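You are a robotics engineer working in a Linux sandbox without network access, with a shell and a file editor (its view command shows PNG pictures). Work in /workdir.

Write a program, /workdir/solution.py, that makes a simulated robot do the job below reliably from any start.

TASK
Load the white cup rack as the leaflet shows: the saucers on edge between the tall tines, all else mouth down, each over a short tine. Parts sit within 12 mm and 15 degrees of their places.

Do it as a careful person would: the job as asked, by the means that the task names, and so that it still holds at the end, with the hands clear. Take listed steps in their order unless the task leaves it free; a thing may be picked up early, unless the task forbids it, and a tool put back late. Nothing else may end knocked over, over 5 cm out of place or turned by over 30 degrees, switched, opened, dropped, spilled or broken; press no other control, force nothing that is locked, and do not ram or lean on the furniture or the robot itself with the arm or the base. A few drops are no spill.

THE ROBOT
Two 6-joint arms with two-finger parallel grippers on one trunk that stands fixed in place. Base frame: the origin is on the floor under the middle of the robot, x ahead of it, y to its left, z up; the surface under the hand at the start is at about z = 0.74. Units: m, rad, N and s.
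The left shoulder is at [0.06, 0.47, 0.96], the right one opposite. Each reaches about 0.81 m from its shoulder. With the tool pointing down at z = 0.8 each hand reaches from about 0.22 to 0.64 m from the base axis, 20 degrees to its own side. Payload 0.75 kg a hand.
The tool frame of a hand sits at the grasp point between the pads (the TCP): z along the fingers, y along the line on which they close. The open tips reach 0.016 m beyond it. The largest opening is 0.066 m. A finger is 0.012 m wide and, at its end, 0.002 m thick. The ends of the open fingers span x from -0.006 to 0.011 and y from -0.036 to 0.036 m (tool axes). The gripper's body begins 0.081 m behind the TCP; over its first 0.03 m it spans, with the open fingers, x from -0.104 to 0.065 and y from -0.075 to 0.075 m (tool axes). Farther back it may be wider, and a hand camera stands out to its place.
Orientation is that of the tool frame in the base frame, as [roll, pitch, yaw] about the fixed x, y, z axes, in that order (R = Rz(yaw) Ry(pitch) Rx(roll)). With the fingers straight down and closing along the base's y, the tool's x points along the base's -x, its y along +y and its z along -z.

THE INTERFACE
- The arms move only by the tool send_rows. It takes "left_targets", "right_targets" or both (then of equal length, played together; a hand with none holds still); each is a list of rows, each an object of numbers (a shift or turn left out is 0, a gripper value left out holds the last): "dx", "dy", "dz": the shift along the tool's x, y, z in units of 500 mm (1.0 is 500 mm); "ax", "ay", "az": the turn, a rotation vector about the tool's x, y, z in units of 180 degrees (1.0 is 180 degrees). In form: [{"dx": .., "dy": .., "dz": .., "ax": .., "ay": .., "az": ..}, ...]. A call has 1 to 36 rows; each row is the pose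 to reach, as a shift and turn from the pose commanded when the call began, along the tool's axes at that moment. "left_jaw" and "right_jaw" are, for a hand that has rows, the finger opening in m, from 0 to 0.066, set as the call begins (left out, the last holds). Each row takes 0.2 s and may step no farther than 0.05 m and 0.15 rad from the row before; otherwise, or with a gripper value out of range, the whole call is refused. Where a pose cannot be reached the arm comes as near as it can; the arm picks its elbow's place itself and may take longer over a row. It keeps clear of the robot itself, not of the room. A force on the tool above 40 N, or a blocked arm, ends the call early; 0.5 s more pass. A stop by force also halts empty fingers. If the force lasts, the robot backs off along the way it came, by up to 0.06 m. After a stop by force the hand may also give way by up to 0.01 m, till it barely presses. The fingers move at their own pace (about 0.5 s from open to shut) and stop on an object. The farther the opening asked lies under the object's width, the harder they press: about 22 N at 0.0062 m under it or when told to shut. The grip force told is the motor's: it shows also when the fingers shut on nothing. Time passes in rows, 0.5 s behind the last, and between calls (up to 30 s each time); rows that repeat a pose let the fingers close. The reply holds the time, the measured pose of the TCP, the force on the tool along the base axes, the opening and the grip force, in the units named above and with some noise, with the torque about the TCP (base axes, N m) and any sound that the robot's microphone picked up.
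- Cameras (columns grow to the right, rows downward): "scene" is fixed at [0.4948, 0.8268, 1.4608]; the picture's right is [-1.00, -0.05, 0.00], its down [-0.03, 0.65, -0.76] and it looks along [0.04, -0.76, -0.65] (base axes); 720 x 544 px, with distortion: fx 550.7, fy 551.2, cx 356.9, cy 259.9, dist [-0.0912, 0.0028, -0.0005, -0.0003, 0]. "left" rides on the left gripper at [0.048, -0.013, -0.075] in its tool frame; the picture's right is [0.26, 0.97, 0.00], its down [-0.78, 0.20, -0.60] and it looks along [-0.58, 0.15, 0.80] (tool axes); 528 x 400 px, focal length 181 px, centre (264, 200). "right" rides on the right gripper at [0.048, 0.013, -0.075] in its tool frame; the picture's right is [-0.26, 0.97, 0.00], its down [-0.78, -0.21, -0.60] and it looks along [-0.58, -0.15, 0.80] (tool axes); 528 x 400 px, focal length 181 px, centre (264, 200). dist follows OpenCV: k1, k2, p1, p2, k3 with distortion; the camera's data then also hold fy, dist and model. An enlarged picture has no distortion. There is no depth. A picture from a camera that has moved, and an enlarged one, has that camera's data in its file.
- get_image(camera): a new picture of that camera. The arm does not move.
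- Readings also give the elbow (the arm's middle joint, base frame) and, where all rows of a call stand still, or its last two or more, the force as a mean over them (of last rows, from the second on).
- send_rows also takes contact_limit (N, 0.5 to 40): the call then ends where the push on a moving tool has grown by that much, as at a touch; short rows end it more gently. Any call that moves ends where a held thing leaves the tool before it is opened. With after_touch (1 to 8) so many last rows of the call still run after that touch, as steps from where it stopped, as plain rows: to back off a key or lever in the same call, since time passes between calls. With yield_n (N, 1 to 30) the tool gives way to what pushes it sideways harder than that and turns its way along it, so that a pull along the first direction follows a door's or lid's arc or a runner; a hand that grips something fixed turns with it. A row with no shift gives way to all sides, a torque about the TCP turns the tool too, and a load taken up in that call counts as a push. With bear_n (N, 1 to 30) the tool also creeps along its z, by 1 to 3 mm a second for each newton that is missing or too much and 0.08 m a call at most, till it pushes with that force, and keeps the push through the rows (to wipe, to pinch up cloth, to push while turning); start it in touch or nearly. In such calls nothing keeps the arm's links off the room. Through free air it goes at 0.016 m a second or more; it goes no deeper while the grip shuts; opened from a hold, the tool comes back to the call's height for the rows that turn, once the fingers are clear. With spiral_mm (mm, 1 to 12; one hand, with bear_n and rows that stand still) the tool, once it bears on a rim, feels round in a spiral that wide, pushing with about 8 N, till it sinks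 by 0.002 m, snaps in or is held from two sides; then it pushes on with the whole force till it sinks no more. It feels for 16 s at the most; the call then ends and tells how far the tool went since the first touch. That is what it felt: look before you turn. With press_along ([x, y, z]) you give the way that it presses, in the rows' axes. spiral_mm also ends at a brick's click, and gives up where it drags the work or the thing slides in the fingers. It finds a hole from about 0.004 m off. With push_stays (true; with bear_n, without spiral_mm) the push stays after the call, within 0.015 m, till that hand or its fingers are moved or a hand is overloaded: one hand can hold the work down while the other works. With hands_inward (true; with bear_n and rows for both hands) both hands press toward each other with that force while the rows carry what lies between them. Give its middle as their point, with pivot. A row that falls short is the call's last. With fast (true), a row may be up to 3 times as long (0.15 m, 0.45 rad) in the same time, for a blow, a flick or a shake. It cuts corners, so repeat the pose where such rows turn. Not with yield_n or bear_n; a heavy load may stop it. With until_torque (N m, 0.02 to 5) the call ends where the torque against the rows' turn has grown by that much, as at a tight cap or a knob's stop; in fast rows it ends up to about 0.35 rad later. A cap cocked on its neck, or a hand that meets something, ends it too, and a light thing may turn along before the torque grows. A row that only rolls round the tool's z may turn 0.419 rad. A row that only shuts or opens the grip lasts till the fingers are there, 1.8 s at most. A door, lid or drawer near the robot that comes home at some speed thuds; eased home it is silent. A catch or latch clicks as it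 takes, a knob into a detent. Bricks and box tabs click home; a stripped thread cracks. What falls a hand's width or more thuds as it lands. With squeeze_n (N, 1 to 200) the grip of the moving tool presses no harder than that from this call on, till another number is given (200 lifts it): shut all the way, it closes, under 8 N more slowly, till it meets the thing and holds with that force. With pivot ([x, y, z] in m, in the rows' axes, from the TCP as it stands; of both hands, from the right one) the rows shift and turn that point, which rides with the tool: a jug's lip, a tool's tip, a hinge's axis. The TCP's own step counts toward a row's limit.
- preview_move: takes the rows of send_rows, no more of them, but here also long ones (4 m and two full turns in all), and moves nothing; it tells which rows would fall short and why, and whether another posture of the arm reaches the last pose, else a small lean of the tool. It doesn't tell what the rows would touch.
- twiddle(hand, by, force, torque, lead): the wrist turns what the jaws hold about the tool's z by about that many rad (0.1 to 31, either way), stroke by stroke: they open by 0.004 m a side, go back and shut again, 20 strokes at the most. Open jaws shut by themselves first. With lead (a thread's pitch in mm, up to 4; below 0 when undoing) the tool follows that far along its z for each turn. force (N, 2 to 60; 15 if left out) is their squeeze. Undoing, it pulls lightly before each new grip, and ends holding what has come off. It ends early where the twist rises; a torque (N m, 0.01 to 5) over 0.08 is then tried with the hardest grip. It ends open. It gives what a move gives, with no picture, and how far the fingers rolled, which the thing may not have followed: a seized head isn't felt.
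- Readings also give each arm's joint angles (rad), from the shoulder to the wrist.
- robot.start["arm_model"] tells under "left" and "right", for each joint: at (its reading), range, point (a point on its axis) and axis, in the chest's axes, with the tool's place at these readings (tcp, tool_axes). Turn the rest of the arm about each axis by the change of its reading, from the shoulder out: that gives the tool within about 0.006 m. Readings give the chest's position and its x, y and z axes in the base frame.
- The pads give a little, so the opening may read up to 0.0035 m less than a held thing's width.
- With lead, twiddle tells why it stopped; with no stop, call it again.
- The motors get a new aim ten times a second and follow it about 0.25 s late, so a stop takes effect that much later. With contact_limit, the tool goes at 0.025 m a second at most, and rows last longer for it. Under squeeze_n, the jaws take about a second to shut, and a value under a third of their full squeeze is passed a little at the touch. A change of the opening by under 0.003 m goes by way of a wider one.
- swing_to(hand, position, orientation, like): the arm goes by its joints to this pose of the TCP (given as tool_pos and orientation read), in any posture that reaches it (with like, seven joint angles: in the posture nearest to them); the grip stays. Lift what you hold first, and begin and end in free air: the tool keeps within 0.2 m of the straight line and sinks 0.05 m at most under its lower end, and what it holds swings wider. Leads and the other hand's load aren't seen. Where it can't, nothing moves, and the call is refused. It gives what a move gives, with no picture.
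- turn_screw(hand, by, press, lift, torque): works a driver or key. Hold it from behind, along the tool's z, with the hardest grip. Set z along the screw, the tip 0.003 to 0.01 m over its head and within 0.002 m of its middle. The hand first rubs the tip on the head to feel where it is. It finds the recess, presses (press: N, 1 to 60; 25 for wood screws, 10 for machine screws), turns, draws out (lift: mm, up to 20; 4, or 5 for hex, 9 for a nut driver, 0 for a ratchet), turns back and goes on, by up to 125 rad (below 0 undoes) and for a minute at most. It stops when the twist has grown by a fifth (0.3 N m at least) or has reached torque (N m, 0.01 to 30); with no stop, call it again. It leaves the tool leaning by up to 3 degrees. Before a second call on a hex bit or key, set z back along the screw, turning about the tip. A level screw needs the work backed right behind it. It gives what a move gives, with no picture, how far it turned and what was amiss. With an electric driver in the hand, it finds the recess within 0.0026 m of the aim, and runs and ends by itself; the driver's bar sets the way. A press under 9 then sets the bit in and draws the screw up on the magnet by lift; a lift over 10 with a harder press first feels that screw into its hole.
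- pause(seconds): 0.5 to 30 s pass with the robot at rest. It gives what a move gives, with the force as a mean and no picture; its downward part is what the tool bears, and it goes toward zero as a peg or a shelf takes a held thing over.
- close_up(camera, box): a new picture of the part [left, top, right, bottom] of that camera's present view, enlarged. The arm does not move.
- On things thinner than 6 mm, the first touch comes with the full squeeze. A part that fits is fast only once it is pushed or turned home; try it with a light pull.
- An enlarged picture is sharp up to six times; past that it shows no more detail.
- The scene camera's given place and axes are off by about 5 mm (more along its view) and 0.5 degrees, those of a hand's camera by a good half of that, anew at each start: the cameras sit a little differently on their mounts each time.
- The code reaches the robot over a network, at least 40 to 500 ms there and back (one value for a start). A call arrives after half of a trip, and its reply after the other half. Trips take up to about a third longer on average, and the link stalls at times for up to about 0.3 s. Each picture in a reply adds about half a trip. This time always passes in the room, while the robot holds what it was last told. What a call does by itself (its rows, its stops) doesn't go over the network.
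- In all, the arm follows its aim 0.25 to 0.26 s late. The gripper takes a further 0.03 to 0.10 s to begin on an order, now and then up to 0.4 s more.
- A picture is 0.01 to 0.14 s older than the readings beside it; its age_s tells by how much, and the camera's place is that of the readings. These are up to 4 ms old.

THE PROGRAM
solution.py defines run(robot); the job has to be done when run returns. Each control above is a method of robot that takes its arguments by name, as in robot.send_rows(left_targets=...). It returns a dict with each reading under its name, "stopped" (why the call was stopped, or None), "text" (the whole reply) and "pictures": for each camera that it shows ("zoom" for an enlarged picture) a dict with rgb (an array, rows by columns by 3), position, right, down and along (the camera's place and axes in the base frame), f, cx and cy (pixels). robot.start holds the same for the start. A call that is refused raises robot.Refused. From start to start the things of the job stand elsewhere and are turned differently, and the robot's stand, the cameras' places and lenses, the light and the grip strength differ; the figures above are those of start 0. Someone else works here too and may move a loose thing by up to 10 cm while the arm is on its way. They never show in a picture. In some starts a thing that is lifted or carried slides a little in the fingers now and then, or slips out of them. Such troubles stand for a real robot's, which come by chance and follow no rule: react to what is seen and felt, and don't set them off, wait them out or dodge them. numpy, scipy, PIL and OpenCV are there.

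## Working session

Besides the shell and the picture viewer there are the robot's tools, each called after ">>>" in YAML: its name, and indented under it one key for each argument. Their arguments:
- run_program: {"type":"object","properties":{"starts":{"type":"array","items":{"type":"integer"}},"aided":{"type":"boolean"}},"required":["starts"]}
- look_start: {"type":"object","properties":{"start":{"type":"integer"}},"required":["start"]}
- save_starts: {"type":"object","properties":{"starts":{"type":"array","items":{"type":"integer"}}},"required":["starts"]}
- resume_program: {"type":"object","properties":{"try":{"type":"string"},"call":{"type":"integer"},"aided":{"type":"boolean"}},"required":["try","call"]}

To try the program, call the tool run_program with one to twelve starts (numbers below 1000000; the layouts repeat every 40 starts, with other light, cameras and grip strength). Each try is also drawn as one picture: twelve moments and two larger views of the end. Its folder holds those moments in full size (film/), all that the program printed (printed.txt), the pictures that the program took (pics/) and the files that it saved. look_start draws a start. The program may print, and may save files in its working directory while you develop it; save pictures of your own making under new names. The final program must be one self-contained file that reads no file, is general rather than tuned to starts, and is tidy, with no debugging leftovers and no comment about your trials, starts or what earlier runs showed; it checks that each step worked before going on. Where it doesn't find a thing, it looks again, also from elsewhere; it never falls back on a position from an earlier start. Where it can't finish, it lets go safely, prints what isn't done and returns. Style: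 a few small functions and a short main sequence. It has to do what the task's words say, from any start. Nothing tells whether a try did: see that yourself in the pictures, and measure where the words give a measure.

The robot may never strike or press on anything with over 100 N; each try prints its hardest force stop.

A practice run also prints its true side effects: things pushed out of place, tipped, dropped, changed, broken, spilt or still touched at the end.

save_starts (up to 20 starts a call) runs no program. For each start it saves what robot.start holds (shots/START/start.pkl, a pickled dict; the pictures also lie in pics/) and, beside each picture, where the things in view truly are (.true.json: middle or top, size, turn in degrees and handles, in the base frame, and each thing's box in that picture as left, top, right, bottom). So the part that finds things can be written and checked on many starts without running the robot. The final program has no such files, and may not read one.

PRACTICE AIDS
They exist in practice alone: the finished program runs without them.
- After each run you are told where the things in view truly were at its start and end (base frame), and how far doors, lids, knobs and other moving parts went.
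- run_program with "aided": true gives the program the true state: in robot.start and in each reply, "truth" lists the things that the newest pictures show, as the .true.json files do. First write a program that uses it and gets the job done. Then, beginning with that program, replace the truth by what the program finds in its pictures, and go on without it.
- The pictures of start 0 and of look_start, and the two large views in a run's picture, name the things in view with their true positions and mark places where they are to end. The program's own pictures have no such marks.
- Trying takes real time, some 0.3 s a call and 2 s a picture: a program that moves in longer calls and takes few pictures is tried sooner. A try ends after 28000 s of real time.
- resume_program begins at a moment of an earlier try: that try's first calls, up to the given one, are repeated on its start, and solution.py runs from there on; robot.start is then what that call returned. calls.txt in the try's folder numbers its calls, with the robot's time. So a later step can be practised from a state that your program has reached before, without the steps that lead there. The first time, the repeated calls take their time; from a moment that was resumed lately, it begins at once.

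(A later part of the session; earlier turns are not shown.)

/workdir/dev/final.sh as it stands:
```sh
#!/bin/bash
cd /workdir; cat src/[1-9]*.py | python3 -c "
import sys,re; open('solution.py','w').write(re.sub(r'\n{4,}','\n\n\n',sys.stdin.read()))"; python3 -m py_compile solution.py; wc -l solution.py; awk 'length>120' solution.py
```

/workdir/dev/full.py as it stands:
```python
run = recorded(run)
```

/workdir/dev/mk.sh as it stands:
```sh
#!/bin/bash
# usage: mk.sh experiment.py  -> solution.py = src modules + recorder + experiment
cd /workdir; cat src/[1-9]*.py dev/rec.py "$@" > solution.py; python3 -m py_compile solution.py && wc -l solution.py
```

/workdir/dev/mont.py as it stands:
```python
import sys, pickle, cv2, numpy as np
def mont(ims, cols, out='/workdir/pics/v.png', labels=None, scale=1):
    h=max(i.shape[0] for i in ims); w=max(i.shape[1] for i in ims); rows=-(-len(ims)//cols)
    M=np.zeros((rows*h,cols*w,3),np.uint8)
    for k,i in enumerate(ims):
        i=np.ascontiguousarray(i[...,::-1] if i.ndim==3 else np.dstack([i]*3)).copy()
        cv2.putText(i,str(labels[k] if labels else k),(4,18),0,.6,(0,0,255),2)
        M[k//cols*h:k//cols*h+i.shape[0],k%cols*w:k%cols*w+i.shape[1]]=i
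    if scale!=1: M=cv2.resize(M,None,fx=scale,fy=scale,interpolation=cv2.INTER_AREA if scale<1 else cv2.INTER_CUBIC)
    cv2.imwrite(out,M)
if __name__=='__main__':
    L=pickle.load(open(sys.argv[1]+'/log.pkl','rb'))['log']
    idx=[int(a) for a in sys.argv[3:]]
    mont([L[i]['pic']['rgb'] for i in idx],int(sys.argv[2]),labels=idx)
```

>>> run_program:
  starts: [400,401,403,404,406,408,410,412,415,421]

```text
start 400: the program ran to its end; ended at 2072 s after 969 calls; force stops 0; side effects: none; picture: runs/030_start400/film.png
truly, at the start (base frame, m): espresso saucer middle [0.62, 0.449, 0.808], turned -90.0 degrees; espresso saucer middle [0.62, 0.403, 0.808], turned -90.0 degrees; espresso saucer middle [0.62, 0.357, 0.808], turned -90.0 degrees; espresso saucer middle [0.62, 0.311, 0.808], turned -90.0 degrees; espresso cup middle [0.505, 0.43, 0.775], turned -90.0 degrees; espresso cup middle [0.505, 0.335, 0.775], turned -90.0 degrees; espresso cup middle [0.413, 0.43, 0.775], turned -90.0 degrees; espresso cup middle [0.393, 0.352, 0.775], turned 77.0 degrees; shot glass middle [0.657, -0.191, 0.778], turned 22.0 degrees; shot glass middle [0.779, -0.283, 0.76], turned 104.0 degrees; shot glass middle [0.573, -0.225, 0.778], turned -90.0 degrees; shot glass middle [0.629, -0.445, 0.77], turned 159.0 degrees; egg cup middle [0.488, -0.23, 0.77], turned -90.0 degrees; egg cup middle [0.488, -0.322, 0.77], turned -90.0 degrees; egg cup middle [0.406, -0.23, 0.77], turned -90.0 degrees; egg cup middle [0.406, -0.322, 0.77], turned -90.0 degrees
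truly, at the end (base frame, m): espresso saucer middle [0.604, 0.154, 0.817], turned -6.0 degrees; espresso saucer middle [0.604, 0.064, 0.818], turned -2.0 degrees; espresso saucer middle [0.604, 0.109, 0.817], turned -3.0 degrees; espresso saucer middle [0.604, 0.199, 0.817], turned -5.0 degrees; espresso cup middle [0.499, 0.104, 0.783], turned -172.0 degrees; espresso cup middle [0.499, 0.193, 0.783], turned -67.0 degrees; espresso cup middle [0.432, 0.104, 0.783], turned -80.0 degrees; espresso cup middle [0.43, 0.192, 0.783], turned -130.0 degrees; shot glass middle [0.563, -0.091, 0.786], turned -1.0 degrees; shot glass middle [0.628, -0.016, 0.786], turned -110.0 degrees; shot glass middle [0.563, -0.014, 0.786], turned 21.0 degrees; shot glass middle [0.627, -0.092, 0.786], turned -106.0 degrees; egg cup middle [0.496, -0.012, 0.778], turned 10.0 degrees; egg cup middle [0.428, -0.092, 0.778], turned 162.0 degrees; egg cup middle [0.498, -0.091, 0.778], turned -20.0 degrees; egg cup middle [0.429, -0.014, 0.778], turned 10.0 degrees
the egg cup has been moved

start 401: the program ran to its end; ended at 1891 s after 816 calls; force stops 0; side effects: none; picture: runs/030_start401/film.png
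truly, at the start (base frame, m): espresso saucer middle [0.52, 0.399, 0.808], turned -90.0 degrees; espresso saucer middle [0.52, 0.353, 0.808], turned -90.0 degrees; espresso saucer middle [0.52, 0.307, 0.808], turned -90.0 degrees; espresso saucer middle [0.52, 0.261, 0.808], turned -90.0 degrees; espresso cup middle [0.405, 0.38, 0.775], turned -90.0 degrees; espresso cup middle [0.405, 0.285, 0.775], turned -90.0 degrees; espresso cup middle [0.313, 0.38, 0.775], turned -90.0 degrees; espresso cup middle [0.313, 0.285, 0.775], turned -90.0 degrees; shot glass middle [0.498, -0.509, 0.76], turned 13.0 degrees; shot glass middle [0.567, -0.246, 0.778], turned 74.0 degrees; shot glass middle [0.701, -0.287, 0.77], turned -108.0 degrees; egg cup middle [0.388, -0.28, 0.77], turned -90.0 degrees; egg cup middle [0.388, -0.372, 0.77], turned -90.0 degrees; egg cup middle [0.307, -0.263, 0.77], turned -86.0 degrees; egg cup middle [0.316, -0.366, 0.77], turned -5.0 degrees; cup rack middle [0.428, 0.0, 0.793], turned -90.0 degrees
truly, at the end (base frame, m): espresso saucer middle [0.504, 0.059, 0.817], turned -1.0 degrees; espresso saucer middle [0.504, 0.014, 0.818], turned 1.0 degrees; espresso saucer middle [0.504, 0.104, 0.817], turned -2.0 degrees; espresso saucer middle [0.504, 0.149, 0.817], turned -1.0 degrees; espresso cup middle [0.329, 0.055, 0.783], turned 171.0 degrees; espresso cup middle [0.398, 0.142, 0.783], turned 31.0 degrees; espresso cup middle [0.399, 0.057, 0.783], turned 158.0 degrees; espresso cup middle [0.331, 0.142, 0.783], turned -101.0 degrees; shot glass middle [0.53, -0.142, 0.786], turned 110.0 degrees; shot glass middle [0.529, -0.063, 0.786], turned -104.0 degrees; shot glass middle [0.465, -0.142, 0.786], turned -1.0 degrees;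 shot glass middle [0.463, -0.062, 0.786], turned 31.0 degrees; egg cup middle [0.331, -0.142, 0.778], turned 170.0 degrees; egg cup middle [0.331, -0.065, 0.778], turned 15.0 degrees; egg cup middle [0.4, -0.141, 0.778], turned -9.0 degrees; egg cup middle [0.398, -0.066, 0.778], turned -112.0 degrees

start 403: the program ran to its end; ended at 2219 s after 982 calls; force stops 0; side effects: none; picture: runs/030_start403/film.png
truly, at the start (base frame, m): espresso saucer middle [0.62, 0.349, 0.808], turned -90.0 degrees; espresso saucer middle [0.62, 0.303, 0.808], turned -90.0 degrees; espresso saucer middle [0.62, 0.257, 0.808], turned -90.0 degrees; espresso saucer middle [0.62, 0.211, 0.808], turned -90.0 degrees; espresso cup middle [0.505, 0.33, 0.775], turned -90.0 degrees; espresso cup middle [0.505, 0.235, 0.775], turned -90.0 degrees; espresso cup middle [0.413, 0.33, 0.775], turned -90.0 degrees; espresso cup middle [0.413, 0.235, 0.775], turned -90.0 degrees; shot glass middle [0.675, -0.431, 0.778], turned -1.0 degrees; shot glass middle [0.48, -0.549, 0.76], turned 16.0 degrees; shot glass middle [0.674, -0.544, 0.77], turned -20.0 degrees; shot glass middle [0.562, -0.465, 0.778], turned 93.0 degrees; egg cup middle [0.488, -0.33, 0.77], turned -90.0 degrees; egg cup middle [0.488, -0.422, 0.77], turned -90.0 degrees; egg cup middle [0.393, -0.328, 0.77], turned 110.0 degrees; egg cup middle [0.413, -0.413, 0.77], turned -139.0 degrees
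truly, at the end (base frame, m): espresso saucer middle [0.604, 0.009, 0.817], turned 1.0 degrees; espresso saucer middle [0.604, -0.036, 0.817], turned 1.0 degrees; espresso saucer middle [0.604, 0.053, 0.817], turned -3.0 degrees; espresso saucer middle [0.604, 0.099, 0.817], turned -8.0 degrees; espresso cup middle [0.429, 0.093, 0.783], turned -104.0 degrees; espresso cup middle [0.496, 0.003, 0.783], turned 165.0 degrees; espresso cup middle [0.43, 0.004, 0.783], turned 152.0 degrees; espresso cup middle [0.497, 0.091, 0.783], turned -11.0 degrees; shot glass middle [0.563, -0.191, 0.786], turned 42.0 degrees; shot glass middle [0.629, -0.113, 0.786], turned -126.0 degrees; shot glass middle [0.564, -0.115, 0.786], turned 18.0 degrees; shot glass middle [0.629, -0.191, 0.786], turned -88.0 degrees; egg cup middle [0.43, -0.193, 0.778], turned 130.0 degrees; egg cup middle [0.431, -0.115, 0.778], turned -65.0 degrees; egg cup middle [0.498, -0.192, 0.778], turned 137.0 degrees; egg cup middle [0.497, -0.115, 0.778], turned 179.0 degrees

start 404: the program ran to its end; ended at 1645 s after 808 calls; force stops 0; side effects: none; picture: runs/030_start404/film.png
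truly, at the start (base frame, m): espresso saucer middle [0.52, 0.449, 0.808], turned -90.0 degrees; espresso saucer middle [0.52, 0.403, 0.808], turned -90.0 degrees; espresso saucer middle [0.52, 0.357, 0.808], turned -90.0 degrees; espresso saucer middle [0.52, 0.311, 0.808], turned -90.0 degrees; espresso cup middle [0.405, 0.43, 0.775], turned -90.0 degrees; espresso cup middle [0.405, 0.335, 0.775], turned -90.0 degrees; espresso cup middle [0.313, 0.43, 0.775], turned -90.0 degrees; espresso cup middle [0.313, 0.335, 0.775], turned -90.0 degrees; shot glass middle [0.53, -0.316, 0.778], turned -167.0 degrees; shot glass middle [0.672, -0.205, 0.77], turned -47.0 degrees; shot glass middle [0.67, -0.377, 0.77], turned 21.0 degrees; shot glass middle [0.285, -0.421, 0.77], turned 53.0 degrees; egg cup middle [0.379, -0.238, 0.77], turned -124.0 degrees; egg cup middle [0.388, -0.322, 0.77], turned -90.0 degrees; egg cup middle [0.306, -0.23, 0.77], turned -90.0 degrees; egg cup middle [0.293, -0.317, 0.77], turned 103.0 degrees
truly, at the end (base frame, m): espresso saucer middle [0.504, 0.109, 0.817], turned -3.0 degrees; espresso saucer middle [0.504, 0.064, 0.817], turned -3.0 degrees; espresso saucer middle [0.504, 0.199, 0.817], turned -5.0 degrees; espresso cup middle [0.331, 0.19, 0.783], turned -56.0 degrees; espresso cup middle [0.395, 0.192, 0.783], turned 9.0 degrees; espresso cup middle [0.332, 0.102, 0.783], turned 158.0 degrees; espresso cup middle [0.396, 0.101, 0.783], turned -159.0 degrees; shot glass middle [0.529, -0.014, 0.786], turned -127.0 degrees; shot glass middle [0.464, -0.091, 0.786], turned -21.0 degrees; shot glass middle [0.462, -0.014, 0.786], turned -112.0 degrees; shot glass middle [0.532, -0.092, 0.786], turned 177.0 degrees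; egg cup middle [0.331, -0.015, 0.778], turned -135.0 degrees; egg cup middle [0.33, -0.092, 0.778], turned -81.0 degrees; egg cup middle [0.398, -0.092, 0.778], turned -37.0 degrees; egg cup middle [0.396, -0.014, 0.778], turned 152.0 degrees

start 406: the program ran to its end; ended at 2131 s after 971 calls; force stops 0; side effects: none; picture: runs/030_start406/film.png
truly, at the start (base frame, m): espresso saucer middle [0.57, 0.349, 0.808], turned -90.0 degrees; espresso saucer middle [0.57, 0.303, 0.808], turned -90.0 degrees; espresso saucer middle [0.57, 0.257, 0.808], turned -90.0 degrees; espresso saucer middle [0.57, 0.211, 0.808], turned -90.0 degrees; espresso cup middle [0.445, 0.345, 0.775], turned 51.0 degrees; espresso cup middle [0.434, 0.222, 0.775], turned -96.0 degrees; espresso cup middle [0.363, 0.33, 0.775], turned -90.0 degrees; espresso cup middle [0.363, 0.235, 0.775], turned -90.0 degrees; shot glass middle [0.583, -0.393, 0.778], turned -5.0 degrees; shot glass middle [0.371, -0.528, 0.77], turned -20.0 degrees; shot glass middle [0.735, -0.403, 0.77], turned -123.0 degrees; egg cup middle [0.458, -0.317, 0.77], turned -132.0 degrees; egg cup middle [0.438, -0.422, 0.77], turned -90.0 degrees; egg cup middle [0.356, -0.33, 0.77], turned -90.0 degrees; egg cup middle [0.356, -0.422, 0.77], turned -90.0 degrees; cup rack middle [0.478, -0.05, 0.793], turned -90.0 degrees
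truly, at the end (base frame, m): espresso saucer middle [0.554, -0.036, 0.817], turned 1.0 degrees; espresso saucer middle [0.554, 0.099, 0.817], turned 0.0 degrees; espresso saucer middle [0.554, 0.009, 0.817], turned 1.0 degrees; espresso saucer middle [0.554, 0.054, 0.817], turned -4.0 degrees; espresso cup middle [0.448, 0.001, 0.783], turned 55.0 degrees; espresso cup middle [0.383, 0.089, 0.783], turned 168.0 degrees; espresso cup middle [0.447, 0.09, 0.783], turned -144.0 degrees; espresso cup middle [0.381, 0.001, 0.783], turned -12.0 degrees; shot glass middle [0.515, -0.115, 0.786], turned 80.0 degrees; shot glass middle [0.581, -0.115, 0.786], turned -122.0 degrees; shot glass middle [0.579, -0.192, 0.786], turned 58.0 degrees; shot glass middle [0.514, -0.192, 0.786], turned -22.0 degrees; egg cup middle [0.38, -0.116, 0.778], turned -30.0 degrees; egg cup middle [0.446, -0.193, 0.778], turned -139.0 degrees; egg cup middle [0.38, -0.191, 0.778], turned -96.0 degrees; egg cup middle [0.446, -0.116, 0.778], turned 136.0 degrees
the saucer has been moved
the espresso cup has been moved

start 408: the program ran to its end; ended at 1808 s after 843 calls; force stops 0; side effects: none; picture: runs/030_start408/film.png
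truly, at the start (base frame, m): espresso saucer middle [0.52, 0.349, 0.808], turned -90.0 degrees; espresso saucer middle [0.52, 0.303, 0.808], turned -90.0 degrees; espresso saucer middle [0.52, 0.257, 0.808], turned -90.0 degrees; espresso saucer middle [0.52, 0.211, 0.808], turned -90.0 degrees; espresso cup middle [0.405, 0.33, 0.775], turned -90.0 degrees; espresso cup middle [0.405, 0.235, 0.775], turned -90.0 degrees; espresso cup middle [0.328, 0.343, 0.775], turned 103.0 degrees; espresso cup middle [0.303, 0.25, 0.775], turned 153.0 degrees; shot glass middle [0.569, -0.382, 0.778], turned 12.0 degrees; shot glass middle [0.466, -0.303, 0.778], turned -40.0 degrees; shot glass middle [0.523, -0.556, 0.759], turned -175.0 degrees; shot glass middle [0.646, -0.304, 0.77], turned -99.0 degrees; egg cup middle [0.388, -0.33, 0.77], turned -90.0 degrees; egg cup middle [0.388, -0.422, 0.77], turned -90.0 degrees; egg cup middle [0.306, -0.33, 0.77], turned -90.0 degrees; egg cup middle [0.306, -0.422, 0.77], turned -90.0 degrees
truly, at the end (base frame, m): espresso saucer middle [0.504, 0.098, 0.817], turned -8.0 degrees; espresso saucer middle [0.504, 0.008, 0.818], turned -2.0 degrees; espresso saucer middle [0.504, -0.036, 0.817], turned 0.0 degrees; espresso saucer middle [0.504, 0.054, 0.817], turned -3.0 degrees; espresso cup middle [0.331, 0.093, 0.783], turned -164.0 degrees; espresso cup middle [0.397, 0.004, 0.783], turned 8.0 degrees; espresso cup middle [0.332, 0.003, 0.783], turned -38.0 degrees; espresso cup middle [0.397, 0.09, 0.783], turned -62.0 degrees; shot glass middle [0.529, -0.191, 0.786], turned 37.0 degrees; shot glass middle [0.464, -0.193, 0.786], turned 100.0 degrees; shot glass middle [0.528, -0.114, 0.786], turned 92.0 degrees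; shot glass middle [0.463, -0.115, 0.786], turned -45.0 degrees; egg cup middle [0.331, -0.191, 0.778], turned 171.0 degrees; egg cup middle [0.33, -0.114, 0.778], turned 16.0 degrees; egg cup middle [0.398, -0.193, 0.778], turned 13.0 degrees; egg cup middle [0.397, -0.116, 0.778], turned -58.0 degrees

start 410: the program ran to its end; ended at 2908 s after 1176 calls; force stops 2, the hardest at 40 N; side effects: none; picture: runs/030_start410/film.png
truly, at the start (base frame, m): espresso saucer middle [0.62, 0.399, 0.808], turned -90.0 degrees; espresso saucer middle [0.62, 0.353, 0.808], turned -90.0 degrees; espresso saucer middle [0.62, 0.307, 0.808], turned -90.0 degrees; espresso saucer middle [0.62, 0.261, 0.808], turned -90.0 degrees; espresso cup middle [0.505, 0.38, 0.775], turned -90.0 degrees; espresso cup middle [0.505, 0.285, 0.775], turned -90.0 degrees; espresso cup middle [0.419, 0.397, 0.775], turned 5.0 degrees; espresso cup middle [0.413, 0.285, 0.775], turned -90.0 degrees; shot glass middle [0.694, -0.34, 0.778], turned 37.0 degrees; shot glass middle [0.663, -0.476, 0.77], turned -34.0 degrees; shot glass middle [0.777, -0.292, 0.77], turned 177.0 degrees; shot glass middle [0.628, -0.246, 0.778], turned -33.0 degrees; egg cup middle [0.505, -0.261, 0.77], turned 134.0 degrees; egg cup middle [0.488, -0.372, 0.77], turned -90.0 degrees; egg cup middle [0.422, -0.26, 0.77], turned 83.0 degrees; egg cup middle [0.406, -0.372, 0.77], turned -90.0 degrees
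truly, at the end (base frame, m): espresso saucer middle [0.604, 0.014, 0.817], turned 179.0 degrees; espresso saucer middle [0.604, 0.104, 0.817], turned 0.0 degrees; espresso saucer middle [0.604, 0.058, 0.817], turned 0.0 degrees; espresso saucer middle [0.604, 0.149, 0.817], turned -10.0 degrees; espresso cup middle [0.431, 0.142, 0.783], turned -60.0 degrees; espresso cup middle [0.496, 0.054, 0.783], turned -179.0 degrees; espresso cup middle [0.432, 0.051, 0.783], turned 81.0 degrees; espresso cup middle [0.498, 0.141, 0.783], turned -159.0 degrees; shot glass middle [0.565, -0.065, 0.786], turned -45.0 degrees; shot glass middle [0.564, -0.141, 0.786], turned -96.0 degrees; shot glass middle [0.629, -0.142, 0.786], turned 6.0 degrees; shot glass middle [0.629, -0.065, 0.786], turned 84.0 degrees; egg cup middle [0.432, -0.144, 0.778], turned -101.0 degrees; egg cup middle [0.498, -0.066, 0.778], turned -31.0 degrees; egg cup middle [0.431, -0.066, 0.778], turned 147.0 degrees; egg cup middle [0.496, -0.145, 0.778], turned -141.0 degrees
the right arm did not finish a move: stopped in row 2 (right hand): the force on the tool passed its limit at 40 N (the readings are from after the stop); the commanded pose is now the measured one
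the espresso cup has been moved
the right arm did not finish a move: out of reach
the shot glass is not where it was

start 412: the program ran to its end; ended at 2343 s after 1054 calls; force stops 0; side effects: none; picture: runs/030_start412/film.png
truly, at the start (base frame, m): espresso saucer middle [0.57, 0.349, 0.808], turned -90.0 degrees; espresso saucer middle [0.57, 0.303, 0.808], turned -90.0 degrees; espresso saucer middle [0.57, 0.257, 0.808], turned -90.0 degrees; espresso saucer middle [0.57, 0.211, 0.808], turned -90.0 degrees; espresso cup middle [0.455, 0.33, 0.775], turned -90.0 degrees; espresso cup middle [0.455, 0.235, 0.775], turned -90.0 degrees; espresso cup middle [0.363, 0.33, 0.775], turned -90.0 degrees; espresso cup middle [0.376, 0.247, 0.775], turned -52.0 degrees; shot glass middle [0.59, -0.299, 0.778], turned 160.0 degrees; shot glass middle [0.486, -0.551, 0.76], turned 11.0 degrees; shot glass middle [0.763, -0.289, 0.77], turned -135.0 degrees; shot glass middle [0.612, -0.48, 0.778], turned 166.0 degrees; egg cup middle [0.438, -0.348, 0.77], turned -21.0 degrees; egg cup middle [0.438, -0.422, 0.77], turned -90.0 degrees; egg cup middle [0.356, -0.33, 0.77], turned -90.0 degrees; egg cup middle [0.356, -0.422, 0.77], turned -90.0 degrees
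truly, at the end (base frame, m): espresso saucer middle [0.554, 0.009, 0.817], turned -2.0 degrees; espresso saucer middle [0.554, -0.036, 0.817], turned 0.0 degrees; espresso saucer middle [0.554, 0.054, 0.817], turned -5.0 degrees; espresso saucer middle [0.554, 0.099, 0.817], turned -4.0 degrees; espresso cup middle [0.446, 0.088, 0.783], turned -159.0 degrees; espresso cup middle [0.449, 0.003, 0.783], turned 18.0 degrees; espresso cup middle [0.382, 0.093, 0.783], turned -176.0 degrees; espresso cup middle [0.38, 0.005, 0.783], turned 108.0 degrees; shot glass middle [0.513, -0.115, 0.786], turned 28.0 degrees; shot glass middle [0.58, -0.117, 0.786], turned -54.0 degrees; shot glass middle [0.515, -0.193, 0.786], turned 21.0 degrees; shot glass middle [0.58, -0.19, 0.786], turned -119.0 degrees; egg cup middle [0.381, -0.115, 0.778], turned -79.0 degrees; egg cup middle [0.38, -0.192, 0.778], turned -76.0 degrees; egg cup middle [0.446, -0.191, 0.778], turned -129.0 degrees; egg cup middle [0.447, -0.113, 0.778], turned -6.0 degrees

start 415: the program ran to its end; ended at 2113 s after 914 calls; force stops 0; side effects: none; picture: runs/030_start415/film.png
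truly, at the start (base frame, m): espresso saucer middle [0.62, 0.349, 0.808], turned -90.0 degrees; espresso saucer middle [0.62, 0.303, 0.808], turned -90.0 degrees; espresso saucer middle [0.62, 0.257, 0.808], turned -90.0 degrees; espresso saucer middle [0.62, 0.211, 0.808], turned -90.0 degrees; espresso cup middle [0.505, 0.33, 0.775], turned -90.0 degrees; espresso cup middle [0.505, 0.235, 0.775], turned -90.0 degrees; espresso cup middle [0.413, 0.33, 0.775], turned -90.0 degrees; espresso cup middle [0.413, 0.235, 0.775], turned -90.0 degrees; shot glass middle [0.776, -0.306, 0.76], turned -62.0 degrees; shot glass middle [0.755, -0.489, 0.77], turned -110.0 degrees; shot glass middle [0.653, -0.436, 0.778], turned -12.0 degrees; shot glass middle [0.449, -0.532, 0.77], turned 105.0 degrees; egg cup middle [0.488, -0.33, 0.77], turned -90.0 degrees; egg cup middle [0.406, -0.33, 0.77], turned -90.0 degrees; egg cup middle [0.406, -0.422, 0.77], turned -90.0 degrees; cup rack middle [0.528, -0.05, 0.793], turned -90.0 degrees
truly, at the end (base frame, m): espresso saucer middle [0.604, 0.009, 0.817], turned 179.0 degrees; espresso saucer middle [0.604, -0.036, 0.817], turned 0.0 degrees; espresso saucer middle [0.604, 0.054, 0.817], turned -3.0 degrees; espresso saucer middle [0.604, 0.099, 0.817], turned -7.0 degrees; espresso cup middle [0.43, 0.008, 0.783], turned 149.0 degrees; espresso cup middle [0.498, 0.003, 0.783], turned -161.0 degrees; espresso cup middle [0.43, 0.092, 0.783], turned -83.0 degrees; espresso cup middle [0.495, 0.093, 0.783], turned 72.0 degrees; shot glass middle [0.627, -0.113, 0.786], turned 87.0 degrees; shot glass middle [0.562, -0.192, 0.786], turned -125.0 degrees; shot glass middle [0.563, -0.116, 0.786], turned 39.0 degrees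; shot glass middle [0.628, -0.192, 0.786], turned -63.0 degrees; egg cup middle [0.431, -0.114, 0.778], turned 145.0 degrees; egg cup middle [0.496, -0.115, 0.778], turned -73.0 degrees; egg cup middle [0.428, -0.192, 0.778], turned 113.0 degrees; egg cup middle [0.496, -0.192, 0.778], turned -125.0 degrees

start 421: the program ran to its end; ended at 2102 s after 911 calls; force stops 0; side effects: none; picture: runs/030_start421/film.png
truly, at the start (base frame, m): espresso saucer middle [0.52, 0.349, 0.808], turned -90.0 degrees; espresso saucer middle [0.52, 0.303, 0.808], turned -90.0 degrees; espresso saucer middle [0.52, 0.257, 0.808], turned -90.0 degrees; espresso saucer middle [0.52, 0.211, 0.808], turned -90.0 degrees; espresso cup middle [0.405, 0.33, 0.775], turned -90.0 degrees; espresso cup middle [0.405, 0.235, 0.775], turned -90.0 degrees; espresso cup middle [0.327, 0.34, 0.775], turned 116.0 degrees; espresso cup middle [0.313, 0.235, 0.775], turned -90.0 degrees; shot glass middle [0.472, -0.456, 0.778], turned 153.0 degrees; shot glass middle [0.67, -0.237, 0.76], turned -112.0 degrees; shot glass middle [0.553, -0.535, 0.77], turned -82.0 degrees; shot glass middle [0.677, -0.31, 0.77], turned 1.0 degrees; egg cup middle [0.388, -0.33, 0.77], turned -90.0 degrees; egg cup middle [0.388, -0.422, 0.77], turned -90.0 degrees; egg cup middle [0.291, -0.317, 0.77], turned 104.0 degrees; egg cup middle [0.306, -0.422, 0.77], turned -90.0 degrees
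truly, at the end (base frame, m): espresso saucer middle [0.504, 0.098, 0.817], turned -2.0 degrees; espresso saucer middle [0.504, 0.053, 0.817], turned -1.0 degrees; espresso saucer middle [0.504, 0.009, 0.817], turned -5.0 degrees; espresso saucer middle [0.504, -0.036, 0.817], turned -179.0 degrees; espresso cup middle [0.332, 0.003, 0.783], turned 144.0 degrees; espresso cup middle [0.396, 0.003, 0.783], turned 10.0 degrees; espresso cup middle [0.328, 0.093, 0.783], turned -18.0 degrees; espresso cup middle [0.395, 0.092, 0.783], turned 173.0 degrees; shot glass middle [0.464, -0.114, 0.786], turned -94.0 degrees; shot glass middle [0.526, -0.114, 0.786], turned 177.0 degrees; shot glass middle [0.525, -0.189, 0.786], turned 117.0 degrees; shot glass middle [0.461, -0.191, 0.786], turned 71.0 degrees; egg cup middle [0.33, -0.114, 0.778], turned 136.0 degrees; egg cup middle [0.398, -0.191, 0.778], turned 53.0 degrees; egg cup middle [0.33, -0.191, 0.778], turned -17.0 degrees; egg cup middle [0.393, -0.115, 0.778], turned -32.0 degrees
the espresso cup has been moved
```

```bash
cd /workdir; ls runs/030_start404/film; ls runs/030_start404/pics | grep png | tail -10; grep -n -i "stop\|reach" runs/030_start410/calls.txt | cut -c1-200; sed -n 1,3p runs/030_start410/calls.txt; python3 - <<'E'
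import sys,glob,cv2; sys.path.insert(0,'/workdir/dev')
from mont import mont
F=sorted(glob.glob('/workdir/runs/030_start404/pics/*.png'),key=lambda f:int(f.split('/')[-1].split('_')[0]))[-8:]
mont([cv2.imread(f)[...,::-1] for f in F[:6]],3)
E
```

```text
00_0s.png
01_40s.png
02_106s.png
03_175s.png
04_254s.png
05_367s.png
06_601s.png
07_828s.png
08_1023s.png
09_1201s.png
10_1483s.png
11_1645s.png
843_left.png
844_right.png
846_zoom.png
848_zoom.png
850_zoom.png
852_zoom.png
856_zoom.png
858_zoom.png
860_zoom.png
862_zoom.png
1 3.5 s send_rows
2 4.6 s swing_to
3 7.7 s send_rows
```

View /workdir/pics/v.png

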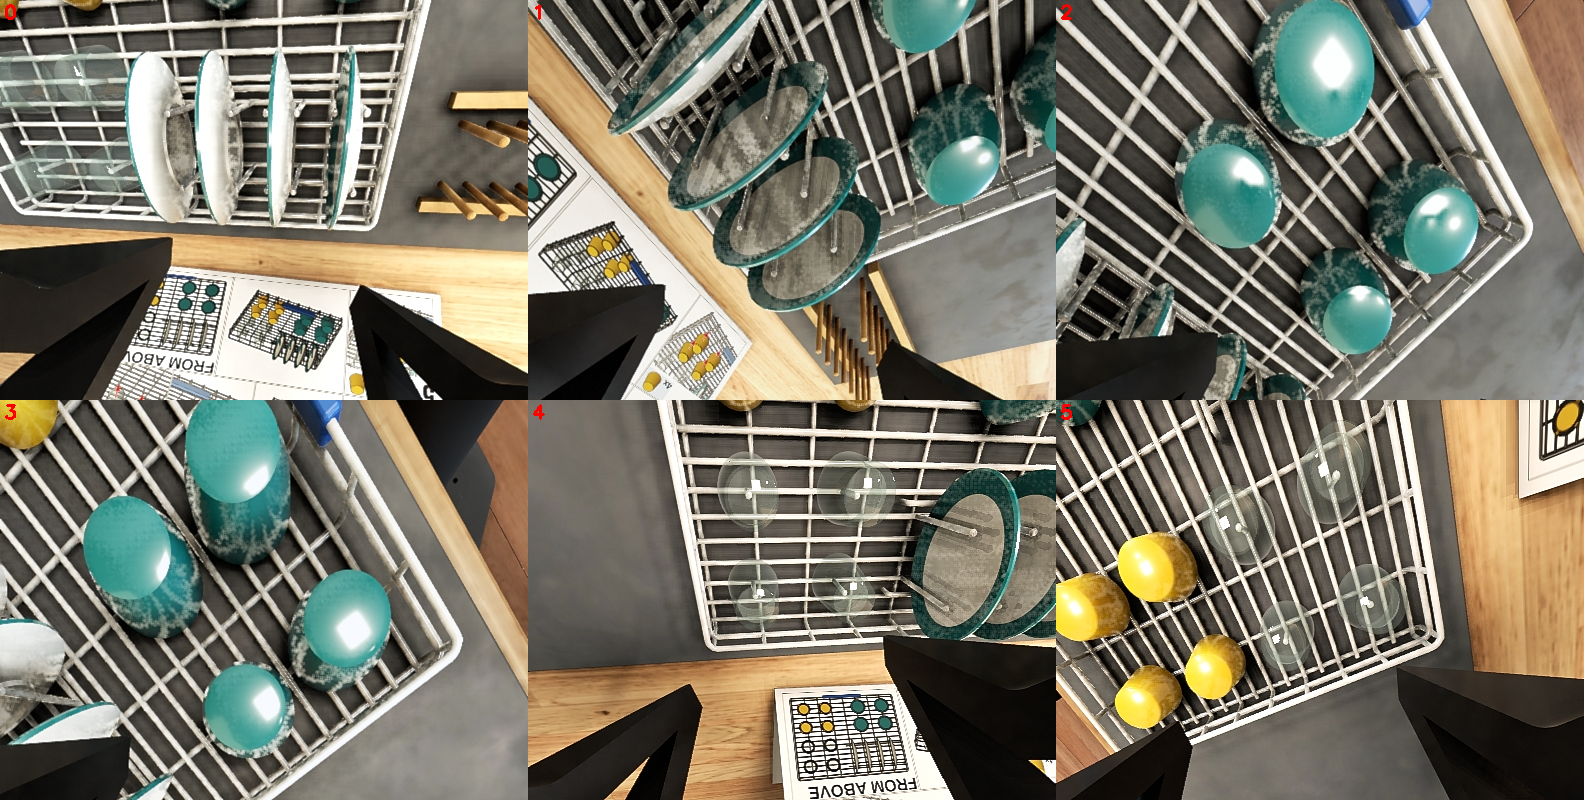

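View /workdir/runs/030_start410/film.png

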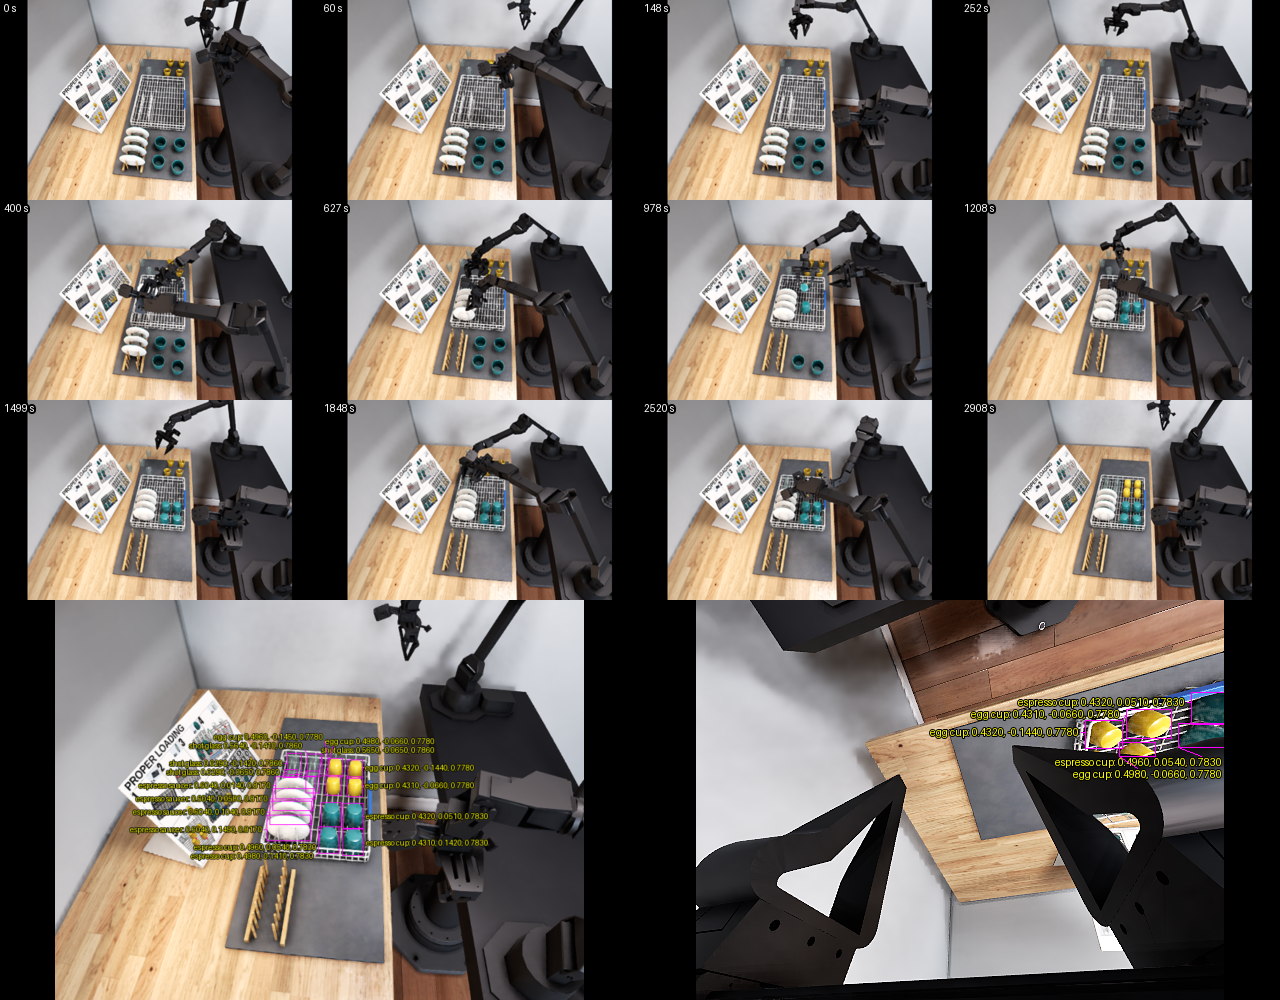

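```bash
cd /workdir; dev/mk.sh dev/full.py
```

```text
1763 solution.py
```

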